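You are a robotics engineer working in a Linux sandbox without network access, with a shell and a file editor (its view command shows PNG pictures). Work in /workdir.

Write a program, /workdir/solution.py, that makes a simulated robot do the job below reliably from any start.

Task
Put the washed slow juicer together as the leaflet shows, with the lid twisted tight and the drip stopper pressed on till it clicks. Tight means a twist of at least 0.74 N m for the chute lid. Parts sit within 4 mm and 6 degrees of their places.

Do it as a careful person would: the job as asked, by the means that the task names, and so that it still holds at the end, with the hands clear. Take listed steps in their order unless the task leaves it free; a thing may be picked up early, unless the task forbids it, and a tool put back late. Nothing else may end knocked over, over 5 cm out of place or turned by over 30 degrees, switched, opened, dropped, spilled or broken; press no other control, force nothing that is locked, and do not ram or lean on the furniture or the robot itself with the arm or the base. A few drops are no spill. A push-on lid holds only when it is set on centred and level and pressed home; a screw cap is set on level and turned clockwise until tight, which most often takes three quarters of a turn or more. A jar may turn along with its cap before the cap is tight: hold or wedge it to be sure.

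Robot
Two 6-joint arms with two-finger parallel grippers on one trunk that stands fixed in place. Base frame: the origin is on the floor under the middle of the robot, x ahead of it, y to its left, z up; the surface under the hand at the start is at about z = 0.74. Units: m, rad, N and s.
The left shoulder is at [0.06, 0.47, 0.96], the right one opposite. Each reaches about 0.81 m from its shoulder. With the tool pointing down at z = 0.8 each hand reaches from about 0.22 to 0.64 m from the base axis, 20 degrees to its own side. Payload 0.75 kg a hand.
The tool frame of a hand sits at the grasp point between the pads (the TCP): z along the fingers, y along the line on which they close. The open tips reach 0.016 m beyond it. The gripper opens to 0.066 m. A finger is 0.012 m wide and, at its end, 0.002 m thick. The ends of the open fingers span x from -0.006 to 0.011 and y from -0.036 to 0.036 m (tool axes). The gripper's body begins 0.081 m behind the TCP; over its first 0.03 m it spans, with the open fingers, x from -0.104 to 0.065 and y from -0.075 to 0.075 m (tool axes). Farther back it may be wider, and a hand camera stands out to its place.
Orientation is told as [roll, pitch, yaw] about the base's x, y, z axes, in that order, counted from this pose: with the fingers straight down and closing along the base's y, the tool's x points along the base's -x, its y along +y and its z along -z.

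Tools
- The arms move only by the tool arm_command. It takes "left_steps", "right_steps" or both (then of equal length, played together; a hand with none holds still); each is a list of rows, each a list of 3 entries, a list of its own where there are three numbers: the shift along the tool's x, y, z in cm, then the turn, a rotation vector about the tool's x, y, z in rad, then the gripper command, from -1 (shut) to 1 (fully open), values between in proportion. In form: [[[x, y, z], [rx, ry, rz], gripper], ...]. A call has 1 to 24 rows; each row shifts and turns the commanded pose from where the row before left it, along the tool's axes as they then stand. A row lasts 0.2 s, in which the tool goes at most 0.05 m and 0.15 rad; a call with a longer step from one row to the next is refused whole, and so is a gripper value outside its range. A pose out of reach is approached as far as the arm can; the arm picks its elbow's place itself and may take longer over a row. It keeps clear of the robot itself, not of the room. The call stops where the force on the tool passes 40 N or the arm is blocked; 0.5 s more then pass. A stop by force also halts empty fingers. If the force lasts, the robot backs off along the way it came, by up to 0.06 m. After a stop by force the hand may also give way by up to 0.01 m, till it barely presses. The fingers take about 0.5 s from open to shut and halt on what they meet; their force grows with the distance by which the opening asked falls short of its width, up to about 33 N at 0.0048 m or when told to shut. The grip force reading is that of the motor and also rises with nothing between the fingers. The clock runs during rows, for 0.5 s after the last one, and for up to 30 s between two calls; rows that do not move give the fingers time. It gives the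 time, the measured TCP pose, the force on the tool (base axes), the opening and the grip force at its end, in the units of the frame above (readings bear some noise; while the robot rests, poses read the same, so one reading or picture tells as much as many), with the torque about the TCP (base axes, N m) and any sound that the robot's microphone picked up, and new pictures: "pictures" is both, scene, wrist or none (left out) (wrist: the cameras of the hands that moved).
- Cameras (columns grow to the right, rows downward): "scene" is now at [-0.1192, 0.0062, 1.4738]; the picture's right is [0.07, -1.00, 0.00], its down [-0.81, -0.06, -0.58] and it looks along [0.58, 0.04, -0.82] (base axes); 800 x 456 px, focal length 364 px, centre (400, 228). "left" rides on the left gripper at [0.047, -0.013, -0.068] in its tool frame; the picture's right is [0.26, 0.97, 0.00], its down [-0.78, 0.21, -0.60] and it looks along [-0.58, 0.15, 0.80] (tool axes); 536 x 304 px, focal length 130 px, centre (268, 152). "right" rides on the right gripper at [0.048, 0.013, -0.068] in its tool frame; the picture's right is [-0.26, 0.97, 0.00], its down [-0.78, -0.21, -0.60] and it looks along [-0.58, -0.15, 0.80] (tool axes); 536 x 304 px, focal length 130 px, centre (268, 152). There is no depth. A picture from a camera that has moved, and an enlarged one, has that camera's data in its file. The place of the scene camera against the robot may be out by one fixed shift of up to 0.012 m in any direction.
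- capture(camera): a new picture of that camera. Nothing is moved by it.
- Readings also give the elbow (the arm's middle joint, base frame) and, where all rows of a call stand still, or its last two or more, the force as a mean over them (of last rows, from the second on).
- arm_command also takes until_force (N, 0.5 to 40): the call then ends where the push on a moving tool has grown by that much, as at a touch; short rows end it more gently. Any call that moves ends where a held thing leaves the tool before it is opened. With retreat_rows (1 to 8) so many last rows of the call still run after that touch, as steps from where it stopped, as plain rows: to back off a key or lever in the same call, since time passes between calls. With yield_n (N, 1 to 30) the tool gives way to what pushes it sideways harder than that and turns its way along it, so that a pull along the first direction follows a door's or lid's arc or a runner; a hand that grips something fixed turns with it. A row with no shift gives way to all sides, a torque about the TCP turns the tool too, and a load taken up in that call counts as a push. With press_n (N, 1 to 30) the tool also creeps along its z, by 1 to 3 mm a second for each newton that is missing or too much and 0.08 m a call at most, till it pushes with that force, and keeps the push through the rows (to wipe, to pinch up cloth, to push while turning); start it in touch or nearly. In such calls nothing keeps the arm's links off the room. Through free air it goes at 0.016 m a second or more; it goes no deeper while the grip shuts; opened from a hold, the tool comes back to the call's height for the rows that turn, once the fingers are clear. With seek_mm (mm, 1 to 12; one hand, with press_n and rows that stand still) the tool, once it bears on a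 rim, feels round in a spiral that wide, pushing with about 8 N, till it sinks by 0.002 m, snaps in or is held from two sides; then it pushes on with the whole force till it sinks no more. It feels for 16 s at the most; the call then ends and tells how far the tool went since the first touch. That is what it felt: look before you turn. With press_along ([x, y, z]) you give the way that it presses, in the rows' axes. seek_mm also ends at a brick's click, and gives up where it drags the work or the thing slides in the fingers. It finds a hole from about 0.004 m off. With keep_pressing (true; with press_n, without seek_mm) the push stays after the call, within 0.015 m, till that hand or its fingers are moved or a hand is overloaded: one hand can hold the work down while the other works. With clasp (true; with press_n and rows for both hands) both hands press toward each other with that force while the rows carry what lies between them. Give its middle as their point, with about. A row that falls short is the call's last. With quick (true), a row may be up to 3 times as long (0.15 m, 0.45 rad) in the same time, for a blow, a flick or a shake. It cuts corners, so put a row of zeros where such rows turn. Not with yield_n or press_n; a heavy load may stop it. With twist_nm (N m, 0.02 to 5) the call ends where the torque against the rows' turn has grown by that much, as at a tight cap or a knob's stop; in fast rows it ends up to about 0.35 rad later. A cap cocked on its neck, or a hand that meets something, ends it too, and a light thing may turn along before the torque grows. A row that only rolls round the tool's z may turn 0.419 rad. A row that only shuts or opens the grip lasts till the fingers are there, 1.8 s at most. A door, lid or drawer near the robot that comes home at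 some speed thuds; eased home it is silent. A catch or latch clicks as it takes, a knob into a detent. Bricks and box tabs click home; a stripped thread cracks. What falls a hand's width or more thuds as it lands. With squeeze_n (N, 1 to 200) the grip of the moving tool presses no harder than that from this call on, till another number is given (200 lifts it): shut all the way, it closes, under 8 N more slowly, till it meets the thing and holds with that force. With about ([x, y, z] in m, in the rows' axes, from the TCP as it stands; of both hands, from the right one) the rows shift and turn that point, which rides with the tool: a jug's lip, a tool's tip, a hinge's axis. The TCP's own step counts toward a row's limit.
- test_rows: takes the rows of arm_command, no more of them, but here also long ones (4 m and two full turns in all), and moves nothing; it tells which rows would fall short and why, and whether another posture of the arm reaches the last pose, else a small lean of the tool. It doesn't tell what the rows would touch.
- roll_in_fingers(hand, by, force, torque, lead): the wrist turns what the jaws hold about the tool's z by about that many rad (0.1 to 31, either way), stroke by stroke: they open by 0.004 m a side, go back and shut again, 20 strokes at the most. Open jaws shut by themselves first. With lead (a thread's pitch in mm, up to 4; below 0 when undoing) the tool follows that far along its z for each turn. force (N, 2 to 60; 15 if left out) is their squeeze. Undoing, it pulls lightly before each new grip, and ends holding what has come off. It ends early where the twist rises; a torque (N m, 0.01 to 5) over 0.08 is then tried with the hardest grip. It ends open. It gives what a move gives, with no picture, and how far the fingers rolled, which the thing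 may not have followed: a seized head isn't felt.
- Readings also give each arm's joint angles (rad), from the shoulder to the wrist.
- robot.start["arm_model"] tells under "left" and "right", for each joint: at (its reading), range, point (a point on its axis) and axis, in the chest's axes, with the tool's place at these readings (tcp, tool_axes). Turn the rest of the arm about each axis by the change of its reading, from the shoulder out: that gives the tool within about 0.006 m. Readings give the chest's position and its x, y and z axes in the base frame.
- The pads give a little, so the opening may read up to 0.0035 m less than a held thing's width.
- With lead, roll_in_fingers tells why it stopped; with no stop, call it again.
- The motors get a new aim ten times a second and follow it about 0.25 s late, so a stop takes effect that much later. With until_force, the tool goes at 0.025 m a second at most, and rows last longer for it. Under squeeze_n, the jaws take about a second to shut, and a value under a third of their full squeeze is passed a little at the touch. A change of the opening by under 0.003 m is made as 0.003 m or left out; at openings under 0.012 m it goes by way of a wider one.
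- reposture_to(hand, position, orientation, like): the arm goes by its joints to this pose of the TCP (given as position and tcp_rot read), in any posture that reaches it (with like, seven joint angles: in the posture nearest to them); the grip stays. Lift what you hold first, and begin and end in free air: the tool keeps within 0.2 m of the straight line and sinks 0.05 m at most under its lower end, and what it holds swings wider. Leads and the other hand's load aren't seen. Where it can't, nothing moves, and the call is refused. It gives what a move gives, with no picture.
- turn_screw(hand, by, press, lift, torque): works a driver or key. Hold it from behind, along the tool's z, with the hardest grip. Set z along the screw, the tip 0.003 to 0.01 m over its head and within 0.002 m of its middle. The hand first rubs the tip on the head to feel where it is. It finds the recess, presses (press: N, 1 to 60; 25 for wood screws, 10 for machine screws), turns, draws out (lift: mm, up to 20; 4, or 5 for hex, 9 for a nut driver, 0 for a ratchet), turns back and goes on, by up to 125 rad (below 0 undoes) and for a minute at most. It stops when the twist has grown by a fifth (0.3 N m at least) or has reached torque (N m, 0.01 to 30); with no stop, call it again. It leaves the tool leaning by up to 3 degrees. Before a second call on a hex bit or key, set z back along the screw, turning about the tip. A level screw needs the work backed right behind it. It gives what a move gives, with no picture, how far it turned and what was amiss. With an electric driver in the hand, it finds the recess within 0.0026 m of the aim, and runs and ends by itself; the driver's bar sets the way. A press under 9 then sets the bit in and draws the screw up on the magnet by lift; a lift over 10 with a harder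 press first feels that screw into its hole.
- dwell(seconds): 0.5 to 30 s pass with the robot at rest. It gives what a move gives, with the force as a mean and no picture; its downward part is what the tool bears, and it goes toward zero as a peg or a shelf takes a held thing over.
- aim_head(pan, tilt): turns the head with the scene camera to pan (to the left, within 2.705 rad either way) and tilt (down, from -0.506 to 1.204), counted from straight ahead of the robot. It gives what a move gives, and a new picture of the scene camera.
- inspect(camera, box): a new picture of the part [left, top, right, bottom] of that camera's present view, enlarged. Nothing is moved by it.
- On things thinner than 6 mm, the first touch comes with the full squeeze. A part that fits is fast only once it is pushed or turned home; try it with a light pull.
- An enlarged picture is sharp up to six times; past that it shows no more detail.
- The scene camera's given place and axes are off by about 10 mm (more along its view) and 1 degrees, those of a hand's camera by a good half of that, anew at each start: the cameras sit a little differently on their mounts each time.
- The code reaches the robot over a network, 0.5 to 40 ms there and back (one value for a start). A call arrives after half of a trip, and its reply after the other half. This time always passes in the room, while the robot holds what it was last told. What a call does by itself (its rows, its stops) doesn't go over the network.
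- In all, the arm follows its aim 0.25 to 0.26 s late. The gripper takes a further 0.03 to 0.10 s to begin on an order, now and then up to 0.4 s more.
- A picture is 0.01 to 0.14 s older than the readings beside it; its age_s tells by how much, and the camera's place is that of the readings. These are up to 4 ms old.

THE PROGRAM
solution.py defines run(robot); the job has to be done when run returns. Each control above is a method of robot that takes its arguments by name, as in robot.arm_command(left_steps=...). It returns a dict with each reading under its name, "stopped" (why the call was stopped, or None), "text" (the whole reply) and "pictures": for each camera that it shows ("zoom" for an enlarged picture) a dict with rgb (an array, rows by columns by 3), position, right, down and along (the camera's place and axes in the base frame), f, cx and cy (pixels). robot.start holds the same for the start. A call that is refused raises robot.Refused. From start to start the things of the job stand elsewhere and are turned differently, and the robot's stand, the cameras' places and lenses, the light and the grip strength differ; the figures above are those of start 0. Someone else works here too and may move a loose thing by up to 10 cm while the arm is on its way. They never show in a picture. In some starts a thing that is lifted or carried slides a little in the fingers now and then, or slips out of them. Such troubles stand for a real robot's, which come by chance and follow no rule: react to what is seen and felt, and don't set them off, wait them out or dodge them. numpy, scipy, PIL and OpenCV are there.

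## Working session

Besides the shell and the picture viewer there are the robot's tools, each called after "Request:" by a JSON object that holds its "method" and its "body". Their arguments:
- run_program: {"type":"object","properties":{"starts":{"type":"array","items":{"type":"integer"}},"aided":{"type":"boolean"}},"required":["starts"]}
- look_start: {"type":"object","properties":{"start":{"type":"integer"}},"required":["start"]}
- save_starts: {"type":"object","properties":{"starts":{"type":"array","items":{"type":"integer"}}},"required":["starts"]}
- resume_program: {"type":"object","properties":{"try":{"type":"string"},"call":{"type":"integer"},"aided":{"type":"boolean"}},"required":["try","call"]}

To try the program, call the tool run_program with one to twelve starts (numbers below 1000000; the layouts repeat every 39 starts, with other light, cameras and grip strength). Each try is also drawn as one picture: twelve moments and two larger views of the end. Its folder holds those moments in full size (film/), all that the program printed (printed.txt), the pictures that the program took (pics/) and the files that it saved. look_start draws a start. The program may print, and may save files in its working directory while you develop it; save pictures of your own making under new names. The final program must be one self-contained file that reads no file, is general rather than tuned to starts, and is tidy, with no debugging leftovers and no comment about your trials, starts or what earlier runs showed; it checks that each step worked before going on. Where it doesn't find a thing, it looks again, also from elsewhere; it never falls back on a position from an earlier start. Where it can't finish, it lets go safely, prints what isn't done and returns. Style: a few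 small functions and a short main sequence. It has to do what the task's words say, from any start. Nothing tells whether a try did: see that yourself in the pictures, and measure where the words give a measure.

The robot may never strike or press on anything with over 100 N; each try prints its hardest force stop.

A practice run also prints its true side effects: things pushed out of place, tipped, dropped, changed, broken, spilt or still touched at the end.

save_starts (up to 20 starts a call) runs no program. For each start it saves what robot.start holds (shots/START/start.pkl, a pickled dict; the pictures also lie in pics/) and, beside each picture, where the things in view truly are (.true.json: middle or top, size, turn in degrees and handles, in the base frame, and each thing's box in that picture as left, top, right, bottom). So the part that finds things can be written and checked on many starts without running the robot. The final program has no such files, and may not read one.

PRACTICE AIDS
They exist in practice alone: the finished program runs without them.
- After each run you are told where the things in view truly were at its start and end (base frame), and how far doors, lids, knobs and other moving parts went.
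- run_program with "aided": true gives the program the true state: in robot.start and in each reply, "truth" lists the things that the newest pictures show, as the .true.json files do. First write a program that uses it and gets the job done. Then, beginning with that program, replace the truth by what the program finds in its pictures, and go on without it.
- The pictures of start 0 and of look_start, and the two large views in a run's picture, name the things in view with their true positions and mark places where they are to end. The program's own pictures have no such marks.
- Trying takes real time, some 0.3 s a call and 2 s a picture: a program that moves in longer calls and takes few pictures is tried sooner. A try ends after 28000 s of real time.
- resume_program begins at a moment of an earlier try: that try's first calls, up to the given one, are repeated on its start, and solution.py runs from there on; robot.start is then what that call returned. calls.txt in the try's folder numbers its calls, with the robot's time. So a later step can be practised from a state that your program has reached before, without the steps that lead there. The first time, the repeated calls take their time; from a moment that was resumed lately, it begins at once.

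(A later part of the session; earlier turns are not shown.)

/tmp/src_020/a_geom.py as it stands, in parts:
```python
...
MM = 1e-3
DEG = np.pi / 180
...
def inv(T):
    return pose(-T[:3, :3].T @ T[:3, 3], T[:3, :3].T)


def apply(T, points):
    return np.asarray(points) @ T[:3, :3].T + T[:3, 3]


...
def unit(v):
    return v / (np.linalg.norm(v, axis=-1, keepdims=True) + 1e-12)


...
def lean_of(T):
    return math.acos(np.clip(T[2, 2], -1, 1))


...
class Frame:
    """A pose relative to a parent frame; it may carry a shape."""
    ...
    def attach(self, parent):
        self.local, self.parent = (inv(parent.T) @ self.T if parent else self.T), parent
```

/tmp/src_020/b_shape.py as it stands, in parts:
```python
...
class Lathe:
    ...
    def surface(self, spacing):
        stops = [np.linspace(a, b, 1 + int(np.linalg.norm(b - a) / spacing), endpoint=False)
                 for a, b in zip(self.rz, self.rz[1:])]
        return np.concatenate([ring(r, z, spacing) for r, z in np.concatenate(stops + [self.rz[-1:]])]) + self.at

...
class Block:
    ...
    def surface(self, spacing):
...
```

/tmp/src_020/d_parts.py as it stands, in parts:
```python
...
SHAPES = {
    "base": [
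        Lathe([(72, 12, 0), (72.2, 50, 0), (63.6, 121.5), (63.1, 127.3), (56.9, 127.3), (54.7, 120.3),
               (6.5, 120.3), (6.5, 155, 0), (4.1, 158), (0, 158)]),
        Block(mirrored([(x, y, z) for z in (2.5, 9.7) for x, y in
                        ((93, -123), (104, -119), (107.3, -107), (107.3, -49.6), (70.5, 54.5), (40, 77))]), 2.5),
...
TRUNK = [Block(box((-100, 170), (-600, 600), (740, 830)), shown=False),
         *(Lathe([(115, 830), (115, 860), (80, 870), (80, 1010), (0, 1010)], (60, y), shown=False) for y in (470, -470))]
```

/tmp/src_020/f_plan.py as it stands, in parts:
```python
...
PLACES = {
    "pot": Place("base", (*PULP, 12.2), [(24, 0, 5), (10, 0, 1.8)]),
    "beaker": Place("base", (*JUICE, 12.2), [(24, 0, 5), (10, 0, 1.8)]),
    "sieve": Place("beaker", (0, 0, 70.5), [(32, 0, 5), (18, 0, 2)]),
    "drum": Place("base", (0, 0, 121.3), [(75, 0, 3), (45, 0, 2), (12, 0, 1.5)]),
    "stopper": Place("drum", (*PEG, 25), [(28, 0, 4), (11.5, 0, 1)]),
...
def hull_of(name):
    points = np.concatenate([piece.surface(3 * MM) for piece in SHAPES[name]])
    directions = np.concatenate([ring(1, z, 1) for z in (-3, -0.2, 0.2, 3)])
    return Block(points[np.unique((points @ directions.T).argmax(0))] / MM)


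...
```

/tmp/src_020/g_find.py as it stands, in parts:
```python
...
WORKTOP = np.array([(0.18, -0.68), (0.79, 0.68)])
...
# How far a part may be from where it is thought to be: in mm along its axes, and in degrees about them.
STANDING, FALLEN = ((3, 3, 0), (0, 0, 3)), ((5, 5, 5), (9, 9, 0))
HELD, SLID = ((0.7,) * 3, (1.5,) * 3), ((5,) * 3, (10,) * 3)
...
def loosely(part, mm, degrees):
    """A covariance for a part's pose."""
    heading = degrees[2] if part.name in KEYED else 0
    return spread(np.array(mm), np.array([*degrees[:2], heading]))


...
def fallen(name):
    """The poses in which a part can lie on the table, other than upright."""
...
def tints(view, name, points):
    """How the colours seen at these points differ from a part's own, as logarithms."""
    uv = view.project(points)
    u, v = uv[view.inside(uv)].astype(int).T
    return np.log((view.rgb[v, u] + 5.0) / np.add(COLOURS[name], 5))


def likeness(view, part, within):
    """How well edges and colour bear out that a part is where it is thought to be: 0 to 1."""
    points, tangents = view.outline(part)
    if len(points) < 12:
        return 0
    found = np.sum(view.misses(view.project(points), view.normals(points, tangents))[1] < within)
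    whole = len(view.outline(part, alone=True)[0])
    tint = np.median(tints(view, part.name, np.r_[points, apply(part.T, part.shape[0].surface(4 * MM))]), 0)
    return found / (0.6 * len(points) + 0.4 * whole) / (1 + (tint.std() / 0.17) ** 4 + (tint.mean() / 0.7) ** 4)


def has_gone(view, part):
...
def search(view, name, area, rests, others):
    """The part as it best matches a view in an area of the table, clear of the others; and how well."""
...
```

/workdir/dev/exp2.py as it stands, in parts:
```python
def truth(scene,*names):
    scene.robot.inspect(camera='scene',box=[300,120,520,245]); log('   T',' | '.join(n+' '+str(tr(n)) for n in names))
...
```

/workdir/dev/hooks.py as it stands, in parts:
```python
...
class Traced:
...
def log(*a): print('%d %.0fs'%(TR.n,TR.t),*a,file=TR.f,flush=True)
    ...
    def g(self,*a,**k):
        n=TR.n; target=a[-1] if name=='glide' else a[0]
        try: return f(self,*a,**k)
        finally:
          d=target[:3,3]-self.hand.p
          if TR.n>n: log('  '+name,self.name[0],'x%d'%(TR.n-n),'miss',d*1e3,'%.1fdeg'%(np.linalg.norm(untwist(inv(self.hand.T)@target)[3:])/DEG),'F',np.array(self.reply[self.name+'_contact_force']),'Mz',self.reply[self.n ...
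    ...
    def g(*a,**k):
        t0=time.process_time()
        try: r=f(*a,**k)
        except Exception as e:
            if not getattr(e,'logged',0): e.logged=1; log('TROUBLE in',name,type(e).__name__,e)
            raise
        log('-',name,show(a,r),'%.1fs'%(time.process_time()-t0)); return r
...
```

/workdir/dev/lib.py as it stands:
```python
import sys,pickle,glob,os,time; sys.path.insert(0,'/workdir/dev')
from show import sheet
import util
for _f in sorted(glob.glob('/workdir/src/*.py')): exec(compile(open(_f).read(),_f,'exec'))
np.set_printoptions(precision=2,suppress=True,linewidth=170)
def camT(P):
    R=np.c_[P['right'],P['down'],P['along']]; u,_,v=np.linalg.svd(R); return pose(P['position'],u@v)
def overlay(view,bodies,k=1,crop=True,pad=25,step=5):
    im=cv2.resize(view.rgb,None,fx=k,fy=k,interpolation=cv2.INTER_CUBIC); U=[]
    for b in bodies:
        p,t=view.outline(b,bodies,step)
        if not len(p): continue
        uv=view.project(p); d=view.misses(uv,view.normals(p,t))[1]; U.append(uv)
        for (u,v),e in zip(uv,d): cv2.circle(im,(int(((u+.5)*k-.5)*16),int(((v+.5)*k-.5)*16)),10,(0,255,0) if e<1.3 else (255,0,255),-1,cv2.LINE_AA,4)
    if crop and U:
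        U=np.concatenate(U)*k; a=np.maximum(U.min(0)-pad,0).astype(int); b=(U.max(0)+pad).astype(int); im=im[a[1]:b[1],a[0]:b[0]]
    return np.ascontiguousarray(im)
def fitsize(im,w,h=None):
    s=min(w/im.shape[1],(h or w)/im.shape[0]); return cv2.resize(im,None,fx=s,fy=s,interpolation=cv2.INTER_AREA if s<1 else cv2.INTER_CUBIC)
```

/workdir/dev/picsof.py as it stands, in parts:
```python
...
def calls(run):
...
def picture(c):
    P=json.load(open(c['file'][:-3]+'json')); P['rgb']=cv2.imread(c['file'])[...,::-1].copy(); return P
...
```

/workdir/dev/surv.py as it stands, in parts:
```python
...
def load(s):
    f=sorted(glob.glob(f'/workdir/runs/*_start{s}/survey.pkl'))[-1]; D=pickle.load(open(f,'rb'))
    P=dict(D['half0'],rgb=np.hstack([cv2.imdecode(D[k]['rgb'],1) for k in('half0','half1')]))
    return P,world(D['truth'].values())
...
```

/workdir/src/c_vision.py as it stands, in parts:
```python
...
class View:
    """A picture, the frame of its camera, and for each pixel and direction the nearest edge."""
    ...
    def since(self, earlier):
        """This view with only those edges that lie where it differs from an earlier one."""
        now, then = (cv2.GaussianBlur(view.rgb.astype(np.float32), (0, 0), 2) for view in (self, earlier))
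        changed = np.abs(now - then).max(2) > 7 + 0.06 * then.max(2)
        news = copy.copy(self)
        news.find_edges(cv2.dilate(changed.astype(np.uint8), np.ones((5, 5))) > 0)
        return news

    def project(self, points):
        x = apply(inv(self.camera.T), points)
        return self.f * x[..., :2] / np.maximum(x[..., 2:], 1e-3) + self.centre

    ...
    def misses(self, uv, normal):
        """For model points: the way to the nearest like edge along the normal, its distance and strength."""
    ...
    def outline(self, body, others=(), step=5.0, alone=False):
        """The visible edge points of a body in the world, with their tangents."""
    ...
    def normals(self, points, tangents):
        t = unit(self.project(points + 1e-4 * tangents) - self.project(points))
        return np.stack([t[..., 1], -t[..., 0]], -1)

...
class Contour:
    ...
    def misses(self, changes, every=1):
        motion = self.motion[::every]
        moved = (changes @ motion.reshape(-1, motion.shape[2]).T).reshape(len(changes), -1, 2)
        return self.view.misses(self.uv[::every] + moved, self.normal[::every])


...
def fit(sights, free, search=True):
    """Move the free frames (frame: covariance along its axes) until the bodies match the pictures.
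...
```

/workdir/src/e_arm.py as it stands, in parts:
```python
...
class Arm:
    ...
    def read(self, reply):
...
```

View /workdir/view/s8.png

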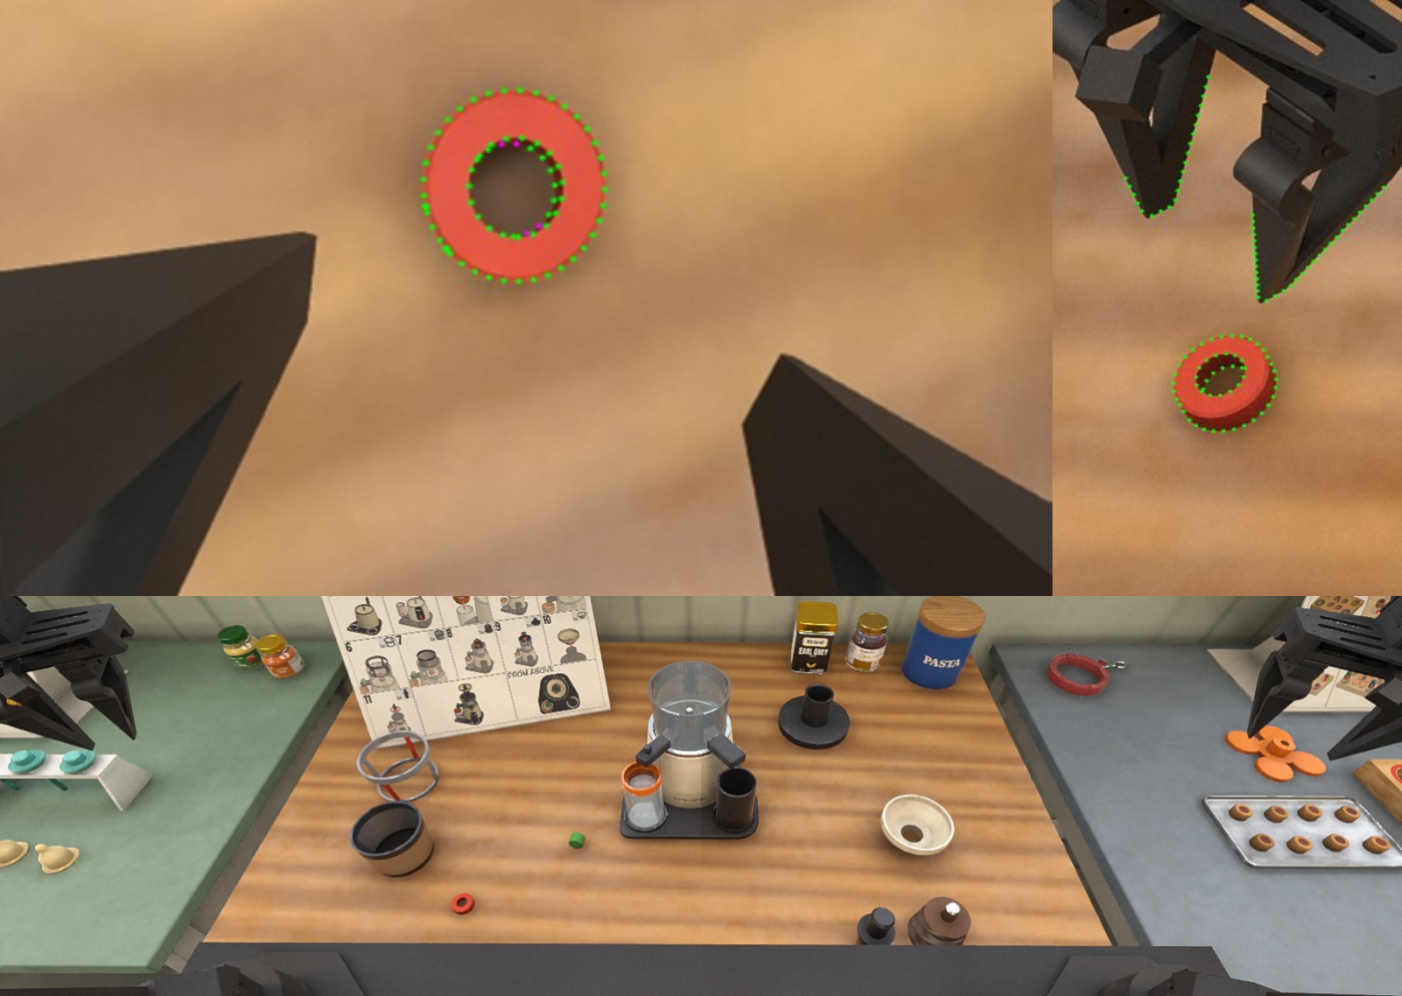

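```bash
mkdir -p /workdir/view && cd /workdir/dev && cat > dropset.py <<'E'
from picsof import *
import types
OFF=dict(drum=(-.002,.0112,0),base=(0,.024,0))
def wide_view(C,n,head,blockers=()):
    while not C[n]['args'].startswith("{'camera': 'scene', 'box': [400.0"): n-=1
    h=[picture(C[k]) for k in (n-1,n)]
    return View(dict(h[0],rgb=np.hstack([x['rgb'] for x in h])),head,blockers),n
def cases(starts=(0,3,6,8,10,12,13,15,17,18)):
    for st in starts:
        run='021_start%d'%st; C=calls(run); lines=open(f'/workdir/runs/{run}/log.txt').read().split('\n')
        for name in PLACES:
            f=f'/workdir/runs/{run}/state_drop_{name}.pkl'
            if not os.path.exists(f): continue
            S=pickle.load(open(f,'rb')); head=Frame(S['head'])
            parts={k:Frame(T,shape=SHAPES[k],name=k) for k,T in S['parts'].items()}
            for k,v in S['parents'].items(): parts[k].attach(parts[v])
            trunk=Frame(shape=TRUNK)
            view,n=wide_view(C,S['n'],head,[trunk,*parts.values()]); before,_=wide_view(C,n-2,head)
            b=parts['base']; off=apply(b.T,-np.array(OFF['base'])); off=np.r_[off[:2]-S['truth']['base']['centre'][:2],0]
            yield types.SimpleNamespace(st=st,name=name,view=view,before=before,parts=parts,truth=S['truth'][name],off=off,last=pickle.load(open(f'/workdir/runs/{run}/last_{name}.pkl','rb')),S=S)
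E
cat > droptest.py <<'E'
from dropset import *
starts=[int(a) for a in sys.argv[1:]]
for c in cases(starts):
    t0=time.process_time(); news=c.view.since(c.before); name=c.name
    around=(c.last[:2,3]+[[-.25],[.25]]).clip(*WORKTOP); others=[p for p in c.parts.values() if not p.parent]
    out=[]
    for v,rests in ((news,[np.eye(4)]),(news,list(fallen(name)))):
        s,p=search(v,name,around,rests,others)
        if p is None: out.append('none'); continue
        m=apply(p.T,hull_of(name).middle)-c.off
        out.append('%.2f d%3.0f t%3.0f'%(s,1e3*np.linalg.norm(m-c.truth['centre']),lean_of(p.T)/DEG))
    print('%2d %-8s true t%3d z%4.0f | up %s | down %s | %.0fs'%(c.st,name,c.truth['tilt'],1e3*(c.truth['centre'][2]-.74),*out,time.process_time()-t0),flush=True)
E
export OMP_NUM_THREADS=1 OPENBLAS_NUM_THREADS=1; (python3 droptest.py 0 3 6 8 10 > /tmp/d1.txt 2>&1 & python3 droptest.py 12 13 15 17 18 > /tmp/d2.txt 2>&1; wait); cat /tmp/d1.txt /tmp/d2.txt
```

```text
 0 pot      true t  0 z  42 | up 0.95 d  2 t  0 | down 0.97 d  6 t178 | 6s
 0 beaker   true t 15 z  60 | up 0.41 d 21 t  0 | down 0.53 d 23 t174 | 6s
 0 sieve    true t180 z  13 | up 0.61 d  6 t  0 | down 0.32 d 14 t 62 | 10s
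 0 drum     true t180 z  40 | up 0.33 d  3 t  0 | down 0.61 d  2 t178 | 38s
 0 stopper  true t180 z   9 | up 0.99 d  1 t  0 | down 0.99 d  0 t179 | 3s
 0 seal     true t 26 z  23 | up 0.01 d168 t  0 | down none | 4s
 0 cage     true t  0 z  33 | up 0.71 d  1 t  0 | down 0.52 d 31 t 84 | 7s
 0 basket   true t  0 z  34 | up 0.94 d  1 t  0 | down 0.62 d  5 t179 | 7s
 0 auger    true t 98 z  30 | up 0.08 d252 t  0 | down 0.24 d224 t130 | 10s
 0 lid      true t 12 z 164 | up 0.16 d206 t  0 | down 0.44 d162 t127 | 8s
 0 hopper   true t180 z  23 | up 0.57 d 33 t  0 | down 0.97 d  1 t180 | 7s
 0 pusher   true t 81 z  23 | up 0.30 d 40 t  0 | down 0.79 d  3 t 81 | 11s
 3 stopper  true t180 z   9 | up 0.99 d  2 t  0 | down 0.90 d  2 t 90 | 2s
 3 seal     true t180 z   5 | up 0.94 d  1 t  0 | down 0.92 d  1 t179 | 3s
 3 cage     true t  0 z  33 | up 0.93 d  1 t  0 | down 0.71 d 26 t 86 | 5s
 3 basket   true t  0 z  34 | up 0.93 d  1 t  0 | down 0.63 d  6 t177 | 5s
 3 auger    true t 14 z  46 | up 0.47 d 15 t  0 | down 0.70 d 15 t132 | 5s
 3 lid      true t  0 z  37 | up 0.97 d  1 t  0 | down 0.76 d 42 t176 | 4s
 3 hopper   true t  0 z  23 | up 0.96 d  0 t  0 | down 0.80 d 30 t180 | 6s
 3 pusher   true t  0 z 172 | up 0.37 d191 t  0 | down 0.48 d229 t 78 | 9s
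 6 pot      true t  0 z  54 | up 0.43 d 43 t  0 | down 0.08 d 94 t 91 | 4s
 6 beaker   true t 11 z  59 | up 0.23 d 51 t  0 | down none | 5s
 6 sieve    true t180 z  13 | up 0.53 d  3 t  0 | down 0.63 d 14 t 62 | 6s
 6 drum     true t  7 z  46 | up 0.64 d 12 t  0 | down 0.54 d 13 t 94 | 30s
 6 stopper  true t 12 z  28 | up 0.03 d 36 t  0 | down none | 3s
 6 cage     true t129 z  62 | up 0.47 d 45 t  0 | down 0.59 d 23 t 81 | 5s
 6 basket   true t  0 z  34 | up 0.91 d  4 t  0 | down 0.62 d  3 t178 | 5s
 6 auger    true t 89 z 156 | up 0.40 d158 t  0 | down 0.60 d194 t100 | 6s
 6 lid      true t123 z  41 | up 0.12 d 43 t  0 | down 0.76 d  3 t126 | 4s
 6 hopper   true t 38 z  32 | up 0.96 d 29 t  0 | down 0.75 d 25 t176 | 4s
 6 pusher   true t 81 z  22 | up 0.33 d 51 t  0 | down 0.74 d  8 t102 | 7s
 8 stopper  true t 90 z  11 | up 0.81 d  3 t  0 | down 0.96 d  1 t 94 | 3s
 8 cage     true t  0 z  33 | up 0.92 d  1 t  0 | down 0.65 d 21 t 86 | 6s
 8 basket   true t  0 z 100 | up 0.56 d 79 t  0 | down 0.59 d 96 t176 | 5s
 8 auger    true t 98 z  30 | up 0.38 d 67 t  0 | down 0.57 d 59 t131 | 6s
 8 lid      true t124 z  42 | up 0.34 d 11 t  0 | down 0.90 d  2 t124 | 6s
 8 pusher   true t 81 z  23 | up 0.44 d 44 t  0 | down 0.84 d  1 t 81 | 8s
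10 stopper  true t  0 z   9 | up none | down none | 2s
10 seal     true t  0 z 131 | up 0.03 d314 t  0 | down 0.06 d311 t 91 | 3s
10 cage     true t  0 z  33 | up 0.95 d  0 t  0 | down 0.71 d 23 t 86 | 4s
10 basket   true t  0 z 234 | up 0.38 d329 t  0 | down 0.43 d282 t 92 | 5s
10 auger    true t 98 z  30 | up 0.31 d108 t  0 | down 0.62 d 20 t 99 | 3s
10 lid      true t  0 z  37 | up 0.96 d  1 t  0 | down 0.68 d 63 t175 | 3s
10 hopper   true t  0 z  23 | up 0.23 d234 t  0 | down 0.31 d263 t 47 | 5s
10 pusher   true t 81 z  23 | up 0.24 d 54 t  0 | down 0.88 d  5 t 80 | 6s
12 pot      true t  0 z  60 | up 0.89 d 24 t  0 | down 0.90 d 23 t177 | 5s
12 beaker   true t 90 z  29 | up 0.30 d 25 t  0 | down 0.68 d  1 t 90 | 6s
12 sieve    true t  0 z  13 | up 0.88 d  0 t  0 | down 0.71 d 13 t 62 | 7s
12 drum     true t 56 z  65 | up 0.26 d 46 t  0 | down 0.34 d 34 t 83 | 33s
12 stopper  true t  0 z  21 | up 0.10 d161 t  0 | down none | 2s
12 seal     true t 96 z  27 | up 0.04 d247 t  0 | down none | 3s
12 cage     true t180 z  33 | up 0.68 d  6 t  0 | down 0.84 d  1 t179 | 6s
12 basket   true t  0 z  34 | up 0.95 d  4 t  0 | down 0.62 d  8 t178 | 6s
12 auger    true t  0 z  38 | up 0.96 d  2 t  0 | down 0.81 d 17 t100 | 4s
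12 lid      true t 26 z 189 | up 0.33 d225 t  0 | down 0.60 d210 t127 | 6s
12 hopper   true t180 z  23 | up 0.61 d 30 t  0 | down 0.88 d  2 t180 | 6s
12 pusher   true t  4 z 173 | up 0.12 d191 t  0 | down 0.06 d155 t 79 | 8s
13 pot      true t  0 z  42 | up 0.73 d  1 t  0 | down 0.68 d  3 t178 | 4s
13 beaker   true t 90 z  29 | up 0.27 d 73 t  0 | down 0.63 d  1 t 88 | 6s
13 sieve    true t  0 z  25 | up 0.07 d273 t  0 | down none | 7s
13 drum     true t 15 z  53 | up 0.45 d 18 t  0 | down 0.48 d  7 t 90 | 28s
13 stopper  true t  0 z   9 | up 1.00 d  1 t  0 | down 0.93 d  2 t 92 | 2s
13 seal     true t 90 z  14 | up 0.01 d296 t  0 | down 0.01 d 19 t 91 | 4s
13 cage     true t 85 z  52 | up 0.17 d 30 t  0 | down 0.86 d  3 t 85 | 5s
13 basket   true t  0 z  34 | up 0.84 d  2 t  0 | down 0.57 d  5 t179 | 5s
13 auger    true t  0 z  38 | up 0.93 d  1 t  0 | down 0.85 d  7 t 93 | 5s
13 lid      true t  0 z  37 | up 0.85 d  1 t  0 | down 0.48 d 32 t125 | 5s
13 hopper   true t  0 z  23 | up 0.99 d  1 t  0 | down 0.77 d 28 t179 | 4s
13 pusher   true t 81 z  23 | up 0.30 d154 t  0 | down 0.71 d  3 t 80 | 9s
15 pot      true t  0 z 127 | up 0.59 d111 t  0 | down 0.65 d115 t177 | 4s
Traceback (most recent call last):
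  File "/workdir/dev/droptest.py", line 3, in <module>
    for c in cases(starts):
             ~~~~~^^^^^^^^
  File "/workdir/dev/dropset.py", line 18, in cases
    view,n=wide_view(C,S['n'],head,[trunk,*parts.values()]); before,_=wide_view(C,n-2,head)
                                                                      ~~~~~~~~~^^^^^^^^^^^^
  File "/workdir/dev/dropset.py", line 7, in wide_view
    return View(dict(h[0],rgb=np.hstack([x['rgb'] for x in h])),head,blockers),n
                              ~~~~~~~~~^^^^^^^^^^^^^^^^^^^^^^^
ValueError: all the input array dimensions except for the concatenation axis must match exactly, but along dimension 0, the array at index 0 has size 304 and the array at index 1 has size 456
```

```bash
cd /workdir && for f in runs/0*/log.txt; do grep -H -m3 -A0 "TROUBLE in.*left the tool" $f | cut -c1-110; done; ls runs | cut -c1-3 | uniq -c | tr '\n' ' '
```

```text
runs/017_start1/log.txt:249 285s TROUBLE in set_down Stopped the left arm was stopped: stopped in row 5 (left 
runs/017_start3/log.txt:193 235s TROUBLE in grasp Stopped the left arm was stopped: stopped in row 2 (left han
runs/017_start7/log.txt:249 288s TROUBLE in grasp Stopped the left arm was stopped: stopped in row 1 (left han
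runs/017_start8/log.txt:311 346s TROUBLE in grasp Stopped the left arm was stopped: stopped in row 2 (left han
runs/018_start4/log.txt:42 76s TROUBLE in pick_up Stopped the left arm was stopped: stopped in row 4 (left han
runs/020_start4/log.txt:395 459s TROUBLE in set_down Stopped the left arm was stopped: stopped in row 7 (left 
--
runs/020_start4/log.txt:663 832s TROUBLE in pick_up Stopped the left arm was stopped: stopped in row 4 (left h
runs/020_start7/log.txt:87 133s TROUBLE in set_down Stopped the right arm was stopped: stopped in row 16 (righ
runs/021_start15/log.txt:249 324s TROUBLE in pick_up Stopped the right arm was stopped: stopped in row 4 (righ
      1 002       1 003       1 004       2 005       3 006       1 007       2 008       5 009       1 010       1 011       1 012       1 013       1 014       1 015      10 016       6 017      10 018      10 019      10 020      10 021 
```

```bash
cd /workdir && cat src/b_shape.py
```

```text
# ---------------------------------------------------------------- shapes

class Lathe:
    """A turned surface. Profile in mm as r, z; a third entry marks a corner that shows only in outline."""

    def __init__(self, profile, at=(0, 0), shown=True, clear=False):
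        self.rz = np.array([v[:2] for v in profile], float) * MM
        self.sharp = [len(v) == 2 for v in profile]
        self.at, self.shown, self.clear = np.r_[at, 0] * MM, shown, clear

    @functools.cache
    def surface(self, spacing):
        stops = [np.linspace(a, b, 1 + int(np.linalg.norm(b - a) / spacing), endpoint=False)
                 for a, b in zip(self.rz, self.rz[1:])]
        return np.concatenate([ring(r, z, spacing) for r, z in np.concatenate(stops + [self.rz[-1:]])]) + self.at

    def edges(self, eye, spacing):
        """Points and tangents of the rims and of the outlines as seen from eye."""
        eye = eye - self.at
        points, tangents = [], []
        if not self.shown:
            return points, tangents
        slopes = np.diff(self.rz, axis=0)
        for k, (r, z) in enumerate(self.rz):
            rim = ring(r, z, spacing)
            if r and not self.sharp[k]:
                outward = (rim[:, :2] @ eye[:2]) / r - r
                facing = [dz * outward > dr * (eye[2] - z) for dr, dz in slopes[max(k - 1, 0):k + 1]]
                rim = rim[facing[0] != facing[-1]]
            if r:
                points.append(rim), tangents.append(unit(np.cross(UP, rim)))
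        for (r0, z0), (r1, z1) in zip(self.rz, self.rz[1:]):
            if abs(z1 - z0) < 2 * spacing:
                continue
            cosine = (r0 + (r1 - r0) * (eye[2] - z0) / (z1 - z0)) / (math.hypot(*eye[:2]) + 1e-9)
            if abs(cosine) < 1:
                for a in math.atan2(eye[1], eye[0]) + np.array([1, -1]) * math.acos(cosine):
                    p, t = line_points(*apply(spin(Z, a), [(r0, 0, z0), (r1, 0, z1)]), spacing)
                    points.append(p), tangents.append(t)
        return [p + self.at for p in points], tangents

    def hides(self, eye, points):
        """Which points lie behind this surface."""
        if self.clear:
            return np.zeros(len(points), bool)
        x = (points - self.at)[:, None]
        d = unit(eye - points)[:, None]
        (r0, z0), (dr, dz) = self.rz[:-1].T, np.diff(self.rz, axis=0).T
        k0, k1 = r0 * dz + dr * (x[..., 2] - z0), dr * d[..., 2]
        a = dz ** 2 * (d[..., :2] ** 2).sum(-1) - k1 ** 2
        b = dz ** 2 * (d * x)[..., :2].sum(-1) - k0 * k1
        square = b * b - a * (dz ** 2 * (x[..., :2] ** 2).sum(-1) - k0 ** 2)
        hidden = np.zeros(len(points), bool)
        for sign in (1, -1):
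            t = (-b + sign * np.sqrt(np.maximum(square, 0))) / (a + 1e-30)
            hit = x + t[..., None] * d
            r, z = np.hypot(hit[..., 0], hit[..., 1]) - r0, hit[..., 2] - z0
            s = (r * dr + z * dz) / (dr * dr + dz * dz)
            on = np.hypot(r - s * dr, z - s * dz) < 0.02 * MM
            hidden |= (on & (s >= 0) & (s <= 1) & (t > 0.8 * MM)).any(1)
        return hidden


class Block:
    """A convex body: its corners in mm, grown all round by a radius. Only its outline counts as an edge."""

    def __init__(self, corners, radius=0, shown=True, clear=False):
        self.corners, self.radius = np.array(corners, float) * MM, radius * MM
        self.shown, self.clear = shown, clear
        hull = ConvexHull(self.corners)
        self.planes, self.faces = hull.equations, self.corners[hull.simplices]
        self.sides = np.unique(self.planes.round(6), axis=0)
        self.middle = (self.corners.min(0) + self.corners.max(0)) / 2
        self.size = np.linalg.norm(self.corners - self.middle, axis=1).max()
        self.seams = np.array([(a, b, *np.delete(hull.simplices[a], k))
                               for a, row in enumerate(hull.neighbors) for k, b in enumerate(row) if a < b])

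    @functools.cache
    def surface(self, spacing):
        points = []
        for (a, b, c), plane in zip(self.faces, self.planes):
            n = 1 + int(max(np.linalg.norm([b - a, c - b, a - c], axis=1)) / spacing)
            i, j = np.tril_indices(n + 1)
            points.append(a + np.outer(i / n, b - a) + np.outer(j / n, c - b) + self.radius * plane[:3])
        points = np.concatenate(points)
        return points[np.unique(np.rint(points / spacing), axis=0, return_index=True)[1]]

    def distance(self, points):
        return (self.sides[:, :3] @ points.T + self.sides[:, 3:]).max(0) - self.radius

    def edges(self, eye, spacing):
        facing = self.planes @ np.r_[eye, 1] > 0
        points, tangents = [], []
        for a, b, i, j in self.seams if self.shown else ():
            if facing[a] != facing[b] and np.linalg.norm(self.corners[i] - self.corners[j]) > spacing:
                p, t = line_points(self.corners[i], self.corners[j], spacing)
                out = unit(np.cross(t[0], p[0] - eye))
                points.append(p + out * self.radius * np.sign(out @ (p[0] - self.corners.mean(0))))
                tangents.append(t)
        return points, tangents

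    def hides(self, eye, points):
        if self.clear:
            return np.zeros(len(points), bool)
        out = points @ self.planes[:, :3].T + self.planes[:, 3] + 0.3 * MM - 0.7 * self.radius
        rate = (eye - points) @ self.planes[:, :3].T + 1e-12
        t = -out / rate
        return np.where(rate < 0, t, 0).max(1).clip(0) < np.where(rate > 0, t, 1).min(1).clip(None, 1)


class Squashed:
    """A hollow rubber piece as it looks between fingers that close along a direction."""

    def __init__(self, piece, across):
        self.piece, self.surface = piece, piece.surface
        self.stretch = np.eye(3) - 0.095 * np.outer(across, across)
        self.back = np.linalg.inv(self.stretch)

    def edges(self, eye, spacing):
        points, tangents = self.piece.edges(eye @ self.back, spacing)
        return [p @ self.stretch for p in points], [unit(t @ self.stretch) for t in tangents]

    def hides(self, eye, points):
        return self.piece.hides(eye @ self.back, points @ self.back)


def ring(r, z, spacing):
    a = np.linspace(0, 2 * np.pi, max(12, int(2 * np.pi * r / spacing)), endpoint=False)
    return np.c_[r * np.cos(a), r * np.sin(a), np.full(len(a), z)]


def line_points(a, b, spacing):
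    n = max(2, int(np.linalg.norm(b - a) / spacing))
    return a + np.outer((np.arange(n) + 0.5) / n, b - a), np.tile(unit(b - a), (n, 1))


def box(x, y, z):
    return [(a, b, c) for a in x for b in y for c in z]


def spoke(angle, corners):
    """Corners given along x, turned to point at this many degrees."""
    return apply(spin(Z, angle * DEG), corners)


def mirrored(corners):
    return [(s * x, y, z) for x, y, z in corners for s in (1, -1)]
```

```bash
cd /workdir/dev && sed -i 's/    while not C\[n\]\[.args.\].startswith("{.camera.: .scene., .box.: \[400.0"): n-=1/    while not C[n]["args"].startswith("{\x27camera\x27: \x27scene\x27, \x27box\x27: [400.0, 114.0"): n-=1/' dropset.py && grep -n "while not" dropset.py && cat > dropshow.py <<'E'
from dropset import *
want=[(0,'sieve'),(6,'sieve'),(8,'auger'),(10,'auger'),(17,'auger'),(0,'auger'),(0,'beaker'),(6,'pot'),(12,'pot'),(6,'hopper'),(13,'seal'),(10,'stopper'),(15,'basket'),(13,'drum'),(15,'sieve'),(6,'pusher'),(17,'lid'),(13,'sieve')]
ims={}
for c in cases(sorted({s for s,_ in want})):
    if (c.st,c.name) in want:
        u,v=c.view.project(np.array(c.truth['centre'])+c.off).astype(int); r=62
        im=np.pad(c.view.rgb,((r,r),(r,r),(0,0)))[max(v,0):max(v,0)+2*r,u:u+2*r]
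        im=cv2.resize(im,(248,248),interpolation=cv2.INTER_CUBIC); cv2.putText(im,'%d %s t%d'%(c.st,c.name,c.truth['tilt']),(3,14),0,.5,(255,255,255),1); ims[c.st,c.name]=im
L=[ims[k] for k in want]
cv2.imwrite('/workdir/view/ds.png',np.vstack([np.hstack(L[i:i+6]) for i in (0,6,12)])[...,::-1])
E
export OMP_NUM_THREADS=1 OPENBLAS_NUM_THREADS=1; python3 dropshow.py
```

```text
5:    while not C[n]["args"].startswith("{'camera': 'scene', 'box': [400.0, 114.0"): n-=1
```

View /workdir/view/ds.png

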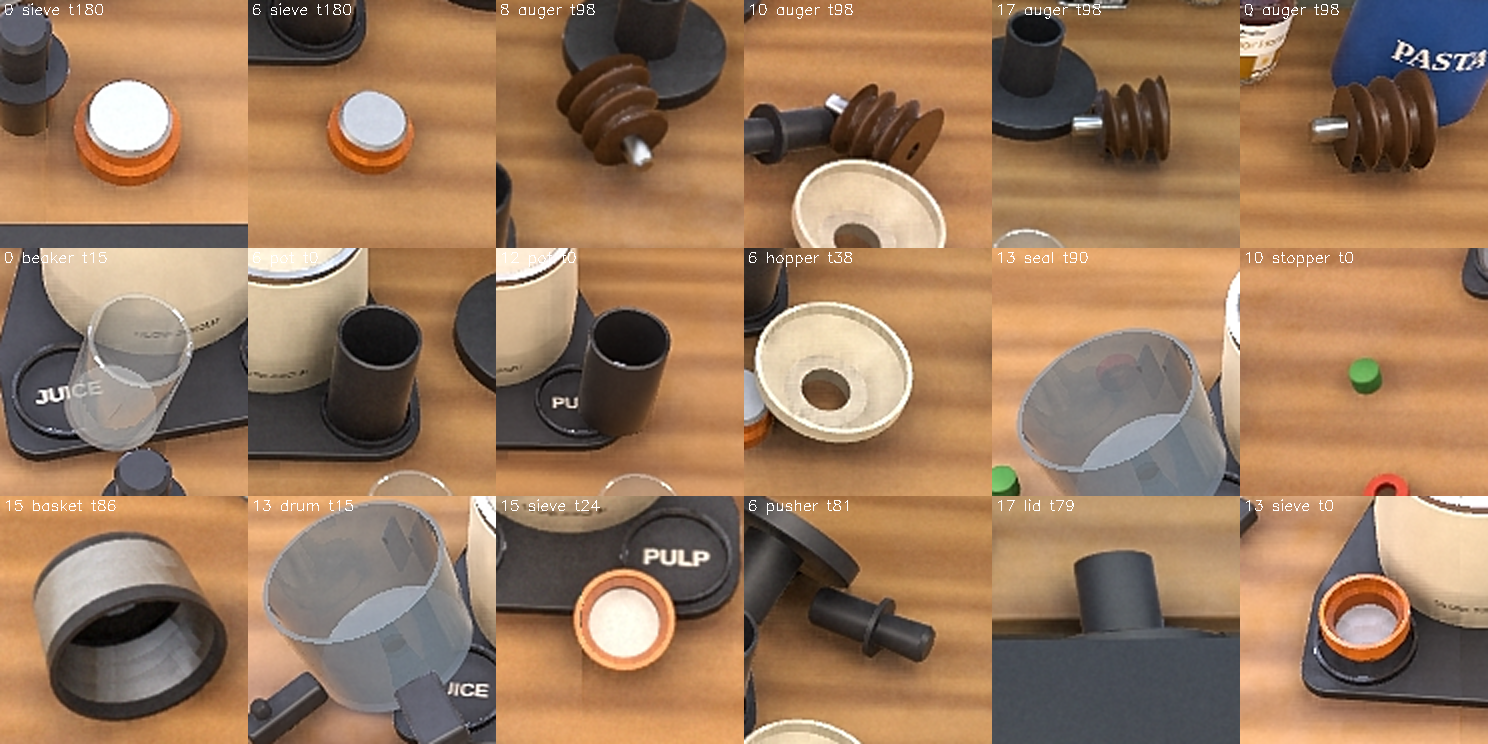

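```bash
cd /workdir && ls /tmp/src_020 && diff -rq src /tmp/src_020; cat src/_head.py; sed -n 76,96p src/a_geom.py
```

```text
_head.py
a_geom.py
b_shape.py
c_vision.py
d_parts.py
e_arm.py
f_plan.py
g_find.py
h_eyes.py
i_work.py
j_force.py
k_main.py
Files src/_head.py and /tmp/src_020/_head.py differ
Files src/c_vision.py and /tmp/src_020/c_vision.py differ
Files src/e_arm.py and /tmp/src_020/e_arm.py differ
Files src/h_eyes.py and /tmp/src_020/h_eyes.py differ
Files src/i_work.py and /tmp/src_020/i_work.py differ
Files src/j_force.py and /tmp/src_020/j_force.py differ
"""Put the slow juicer together in the order of its leaflet.

Every part is known by its shape. Shapes are fitted to the edges in the pictures of the head camera and of
the hand cameras, which tells where the parts are, where the hands truly are, and how a part sits in the
fingers. Grasps are leant outward, since the juicer stands beyond the reach of a hand that points down.
"""
import collections
import contextlib
import copy
import functools
import itertools
import math

import cv2
import numpy as np
from scipy.linalg import block_diag
from scipy.spatial import ConvexHull, cKDTree
from scipy.spatial.transform import Rotation

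cv2.setNumThreads(1)
RANDOM = np.random.default_rng(0)


class Frame:
    """A pose relative to a parent frame; it may carry a shape."""

    def __init__(self, local=np.eye(4), parent=None, shape=(), name=""):
        self.local, self.parent, self.shape, self.name = local.copy(), parent, shape, name

    @property
    def T(self):
        return self.parent.T @ self.local if self.parent else self.local

    @property
    def p(self):
        return self.T[:3, 3]

    def chain(self):
        return [self] + (self.parent.chain() if self.parent else [])

    def attach(self, parent):
        self.local, self.parent = (inv(parent.T) @ self.T if parent else self.T), parent
```

```bash
cd /workdir && python3 - <<'E'
import re
p='src/g_find.py'; s=open(p).read()
s=s.replace('''def likeness(view, part, within):
    """How well edges and colour bear out that a part is where it is thought to be: 0 to 1."""
    points, tangents = view.outline(part)
    if len(points) < 12:
        return 0
    found = np.sum(view.misses(view.project(points), view.normals(points, tangents))[1] < within)
    whole = len(view.outline(part, alone=True)[0])
    tint = np.median(tints(view, part.name, np.r_[points, apply(part.T, part.shape[0].surface(4 * MM))]), 0)
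    return found / (0.6 * len(points) + 0.4 * whole) / (1 + (tint.std() / 0.17) ** 4 + (tint.mean() / 0.7) ** 4)
''','''def likeness(view, part, within):
    """How well edges and colour bear out that a part is where it is thought to be: 0 to 1."""
    points, tangents = view.outline(part)
    if len(points) < 12:
        return 0
    found = np.sum(view.misses(view.project(points), view.normals(points, tangents))[1] < within)
    whole = len(view.outline(part, alone=True)[0])
    tint = np.median(tints(view, part.name, np.r_[points, apply(part.T, part.shape[0].surface(4 * MM))]), 0)
    colour = 1 / (1 + (tint.std() / 0.17) ** 4 + (tint.mean() / 0.7) ** 4)
    return found / (0.6 * len(points) + 0.4 * whole) * (colour if lean_of(part.T) < 20 * DEG else max(colour, 0.9))
''')
s+='''

def trace(news, name):
    """The part as it best matches what has changed in a view: standing, fallen, or leaning on something; and how well."""
    guesses = []
    for rests, odds in (([np.eye(4)], 1), (list(fallen(name)), 0.92)):
        score, part = search(news, name, WORKTOP, rests, [])
        if part:
            leaning = Frame(part.T, shape=part.shape, name=name)
            sight_line = np.r_[unit(apply(inv(part.T), news.camera.p)), 0, 0, 0]
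            fit([(news, [leaning])], {leaning: loosely(part, *ASKEW) + 0.025 ** 2 * np.outer(sight_line, sight_line)})
            guesses += [(odds * score, part), (0.8 * odds * likeness(news, leaning, 2), leaning)]
    return guesses
'''
s=s.replace("STANDING, FALLEN = ((3, 3, 0), (0, 0, 3)), ((5, 5, 5), (9, 9, 0))","STANDING, FALLEN, ASKEW = ((3, 3, 0), (0, 0, 3)), ((5, 5, 5), (9, 9, 3)), ((9, 9, 9), (12, 12, 9))")
open(p,'w').write(s)
E
cd dev && cat > droptest.py <<'E'
from dropset import *
starts=[int(a) for a in sys.argv[1:]]
for c in cases(starts):
    t0=time.process_time(); news=c.view.since(c.before); name=c.name
    out=[]; G=trace(news,name); best=max([g[0] for g in G],default=0)
    for s,p in G:
        m=apply(p.T,hull_of(name).middle)-c.off
        out.append('%s%.2f d%3.0f t%3.0f'%('*' if s==best else ' ',s,1e3*np.linalg.norm(m-c.truth['centre']),lean_of(p.T)/DEG))
    print('%2d %-8s t%3d z%4.0f |'%(c.st,name,c.truth['tilt'],1e3*(c.truth['centre'][2]-.74)),' |'.join(out),'%.0fs'%(time.process_time()-t0),flush=True)
E
export OMP_NUM_THREADS=1 OPENBLAS_NUM_THREADS=1; (timeout 570 python3 droptest.py 0 6 8 10 3 > /tmp/d1.txt 2>&1 & timeout 570 python3 droptest.py 13 15 17 12 18 > /tmp/d2.txt 2>&1; wait); cat /tmp/d1.txt /tmp/d2.txt
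```

```text
 0 pot      t  0 z  42 | *0.94 d  2 t  0 | 0.76 d  7 t  0 | 0.89 d  3 t179 | 0.71 d 22 t180 11s
 0 beaker   t 15 z  60 |  0.46 d 21 t  0 | 0.40 d 25 t  5 | 0.47 d 24 t175 |*0.48 d 24 t171 16s
 0 sieve    t180 z  13 |  0.61 d  7 t  0 | 0.49 d  6 t  2 |*0.79 d  1 t179 | 0.64 d  3 t179 22s
 0 drum     t180 z  40 |  0.33 d  3 t  0 | 0.31 d 15 t  9 |*0.55 d  2 t180 | 0.44 d  2 t180 37s
 0 stopper  t180 z   9 | *0.99 d  1 t  0 | 0.79 d  2 t  1 | 0.91 d  0 t179 | 0.73 d  4 t179 6s
 0 seal     t 26 z  23 |  0.01 d189 t  0 | 0.01 d189 t  1 |*0.46 d 13 t 93 | 0.34 d 17 t 97 9s
 0 cage     t  0 z  33 | *0.71 d  1 t  0 | 0.56 d  1 t  0 | 0.48 d 30 t 84 | 0.39 d 27 t 85 18s
 0 basket   t  0 z  34 | *0.94 d  1 t  0 | 0.75 d  2 t  0 | 0.50 d 11 t 90 | 0.51 d 15 t 93 17s
 0 auger    t 98 z  30 |  0.37 d 17 t  0 | 0.33 d 15 t  2 |*0.63 d 48 t 96 | 0.48 d 48 t 93 20s
 0 lid      t 12 z 164 |  0.05 d240 t  0 | 0.11 d254 t 13 |*0.40 d162 t127 | 0.28 d153 t130 17s
 0 hopper   t180 z  23 |  0.67 d 36 t  0 | 0.57 d 24 t  1 |*0.89 d  1 t180 | 0.71 d  3 t180 14s
 0 pusher   t 81 z  23 |  0.30 d 40 t  0 | 0.27 d 46 t  5 |*0.72 d  2 t 81 | 0.58 d  2 t 81 24s
 6 pot      t  0 z  54 | *0.87 d 15 t  0 | 0.69 d 12 t  1 | 0.70 d  8 t178 | 0.58 d 29 t174 9s
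 6 beaker   t 11 z  59 |  0.56 d 24 t  0 | 0.57 d 38 t  7 |*0.62 d 23 t172 | 0.51 d 12 t166 12s
 6 sieve    t180 z  13 |  0.51 d  3 t  0 | 0.50 d  9 t  4 |*0.81 d  3 t180 | 0.65 d  3 t180 18s
 6 drum     t  7 z  46 |  0.63 d 11 t  0 |*0.68 d  3 t  7 | 0.65 d  5 t 96 | 0.54 d  8 t 96 36s
 6 stopper  t 12 z  28 |  0.01 d190 t  0 | 0.01 d189 t  1 |*0.48 d 22 t178 | 0.39 d 21 t176 5s
 6 cage     t129 z  62 |  0.44 d 48 t  0 | 0.49 d 56 t  7 |*0.56 d 19 t 85 | 0.51 d 25 t 67 13s
 6 basket   t  0 z  34 | *0.91 d  4 t  0 | 0.72 d  5 t  0 | 0.66 d  5 t177 | 0.53 d 27 t178 11s
 6 auger    t 89 z 156 |  0.37 d159 t  0 | 0.30 d153 t  3 |*0.70 d453 t132 | 0.52 d457 t132 11s
 6 lid      t123 z  41 |  0.11 d 39 t  0 | 0.11 d 43 t  4 |*0.71 d  4 t126 | 0.54 d 17 t123 11s
 6 hopper   t 38 z  32 | *0.96 d 29 t  0 | 0.77 d 29 t  0 | 0.67 d 25 t175 | 0.56 d 22 t175 10s
 6 pusher   t 81 z  22 |  0.30 d 47 t  0 | 0.22 d 58 t  6 |*0.75 d  5 t106 | 0.59 d  4 t104 17s
 8 stopper  t 90 z  11 |  0.74 d  4 t  0 | 0.80 d  9 t  7 |*0.87 d  1 t 94 | 0.70 d  6 t 96 5s
 8 cage     t  0 z  33 | *0.92 d  1 t  0 | 0.75 d  1 t  0 | 0.65 d 21 t 87 | 0.57 d  5 t 92 13s
 8 basket   t  0 z 100 | *0.61 d 94 t  0 | 0.59 d 83 t  5 | 0.55 d 96 t179 | 0.49 d 96 t177 14s
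 8 auger    t 98 z  30 |  0.40 d 11 t  0 | 0.28 d  9 t  4 |*0.58 d 49 t131 | 0.43 d 51 t137 12s
 8 lid      t124 z  42 |  0.33 d 11 t  0 | 0.28 d  8 t  9 |*0.83 d  3 t124 | 0.66 d  4 t124 13s
 8 pusher   t 81 z  23 |  0.45 d 44 t  0 | 0.35 d 49 t  1 |*0.77 d  2 t 81 | 0.60 d  7 t 81 18s
10 stopper  t  0 z   9 |  5s
10 seal     t  0 z 131 |  0.04 d337 t  0 | 0.02 d337 t  1 |*0.30 d333 t 90 | 0.19 d331 t 90 6s
10 cage     t  0 z  33 | *0.94 d  0 t  0 | 0.76 d  1 t  0 | 0.69 d 21 t 86 | 0.61 d  3 t 90 11s
10 basket   t  0 z 234 | *0.39 d328 t  0 | 0.33 d312 t  7 | 0.38 d287 t 84 | 0.16 d289 t 84 13s
10 auger    t 98 z  30 |  0.46 d 15 t  0 | 0.35 d 12 t  2 |*0.71 d 61 t 93 | 0.47 d 61 t 91 12s
10 lid      t  0 z  37 | *0.97 d  1 t  0 | 0.79 d  5 t  0 | 0.59 d 63 t175 | 0.50 d 50 t175 12s
10 hopper   t  0 z  23 |  0.24 d230 t  0 | 0.18 d229 t  1 |*0.51 d246 t 52 | 0.45 d248 t 55 12s
13 pot      t  0 z  42 | *0.72 d  1 t  0 | 0.56 d  5 t  0 | 0.63 d  2 t180 | 0.50 d  8 t180 12s
13 beaker   t 90 z  29 |  0.27 d 72 t  0 | 0.21 d 71 t 13 |*0.61 d  3 t 92 | 0.49 d  4 t 92 16s
13 sieve    t  0 z  25 | *0.80 d 14 t  0 | 0.73 d  2 t  1 | 0.69 d  4 t 60 | 0.59 d  5 t 47 23s
13 drum     t 15 z  53 |  0.40 d 15 t  0 |*0.68 d  4 t 15 | 0.44 d  9 t 91 | 0.54 d  9 t 97 38s
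13 stopper  t  0 z   9 | *1.00 d  1 t  0 | 0.80 d  4 t  2 | 0.86 d  3 t 91 | 0.69 d  2 t 92 6s
13 seal     t 90 z  14 |  0.02 d314 t  0 | 0.02 d314 t  0 |*0.25 d172 t 92 | 0.13 d174 t 95 11s
13 cage     t 85 z  52 |  0.20 d 31 t  0 | 0.17 d 34 t  1 |*0.79 d  3 t 85 | 0.64 d  2 t 85 18s
13 basket   t  0 z  34 | *0.84 d  2 t  0 | 0.67 d  3 t  0 | 0.68 d205 t 85 | 0.64 d218 t 83 20s
13 auger    t  0 z  38 | *0.93 d  1 t  0 | 0.74 d  3 t  1 | 0.78 d  9 t 94 | 0.65 d  3 t 88 16s
13 lid      t  0 z  37 | *0.85 d  1 t  0 | 0.68 d  3 t  0 | 0.55 d 45 t173 | 0.47 d 48 t178 17s
13 hopper   t  0 z  23 | *0.99 d  1 t  0 | 0.78 d  3 t  0 | 0.71 d 30 t176 | 0.58 d 21 t178 17s
13 pusher   t 81 z  23 |  0.32 d170 t  0 | 0.25 d171 t  4 |*0.64 d  2 t 80 | 0.51 d  5 t 80 26s
15 pot      t  0 z 127 |  0.60 d110 t  0 | 0.71 d 46 t  4 | 0.58 d115 t177 |*0.74 d 58 t174 11s
15 beaker   t 90 z  29 |  0.21 d218 t  0 | 0.13 d218 t  1 |*0.50 d446 t 90 | 0.37 d448 t 90 14s
15 sieve    t 24 z  20 |  0.58 d  7 t  0 | 0.48 d  7 t  5 |*0.66 d  6 t 66 | 0.47 d 13 t 59 20s
15 drum     t175 z  44 |  0.34 d  5 t  0 | 0.33 d 28 t 11 |*0.53 d  3 t175 | 0.44 d  3 t173 33s
15 stopper  t  0 z   9 | *1.00 d  2 t  0 | 0.80 d  4 t  3 | 0.86 d  4 t 87 | 0.69 d  4 t 86 5s
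15 cage     t  0 z  33 | *0.93 d  0 t  0 | 0.75 d  1 t  0 | 0.69 d 26 t 87 | 0.57 d 24 t 90 13s
15 basket   t 86 z  46 |  0.35 d 14 t  0 | 0.34 d 11 t 22 |*0.68 d  1 t 86 | 0.54 d  1 t 86 14s
15 auger    t  0 z 170 |  0.35 d191 t  0 | 0.31 d187 t  3 |*0.62 d384 t138 | 0.52 d379 t138 12s
15 hopper   t169 z  32 |  0.53 d 29 t  0 | 0.58 d 24 t 10 |*0.86 d 11 t171 | 0.68 d  2 t170 11s
15 pusher   t 81 z  23 |  0.31 d125 t  0 | 0.26 d126 t  1 |*0.75 d  2 t 80 | 0.59 d  1 t 80 20s
17 pot      t  0 z  42 | *0.92 d  5 t  0 | 0.72 d 16 t  0 | 0.82 d  6 t179 | 0.63 d 23 t180 7s
17 sieve    t  0 z  25 |  0.69 d 14 t  0 | 0.69 d  2 t  0 |*0.71 d  8 t 58 | 0.57 d  5 t 54 16s
17 drum     t  0 z 160 | *0.35 d183 t  0 | 0.27 d176 t  3 | 0.35 d169 t 88 | 0.24 d161 t 91 29s
17 stopper  t166 z  23 |  0.09 d331 t  0 | 0.07 d331 t  1 |*0.69 d 24 t176 | 0.55 d 19 t171 5s
17 cage     t  0 z  33 | *0.91 d  6 t  0 | 0.73 d  6 t  0 | 0.74 d 34 t 83 | 0.60 d 15 t 83 11s
17 basket   t  0 z  34 | *0.93 d  4 t  0 | 0.75 d  4 t  0 | 0.63 d  9 t178 | 0.54 d 21 t179 13s
17 auger    t 98 z  31 |  0.49 d 65 t  0 | 0.40 d 64 t  2 |*0.75 d 12 t 93 | 0.63 d 14 t 92 11s
17 lid      t 79 z  24 |  0.17 d262 t  0 | 0.14 d260 t  2 |*0.32 d223 t127 | 0.25 d223 t130 12s
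17 hopper   t  0 z  23 | *0.87 d  4 t  0 | 0.72 d  4 t  0 | 0.68 d 34 t176 | 0.56 d 27 t176 12s
17 pusher   t 81 z  23 |  0.51 d 57 t  0 | 0.42 d 66 t  1 |*0.77 d  3 t 80 | 0.64 d  5 t 80 19s
```

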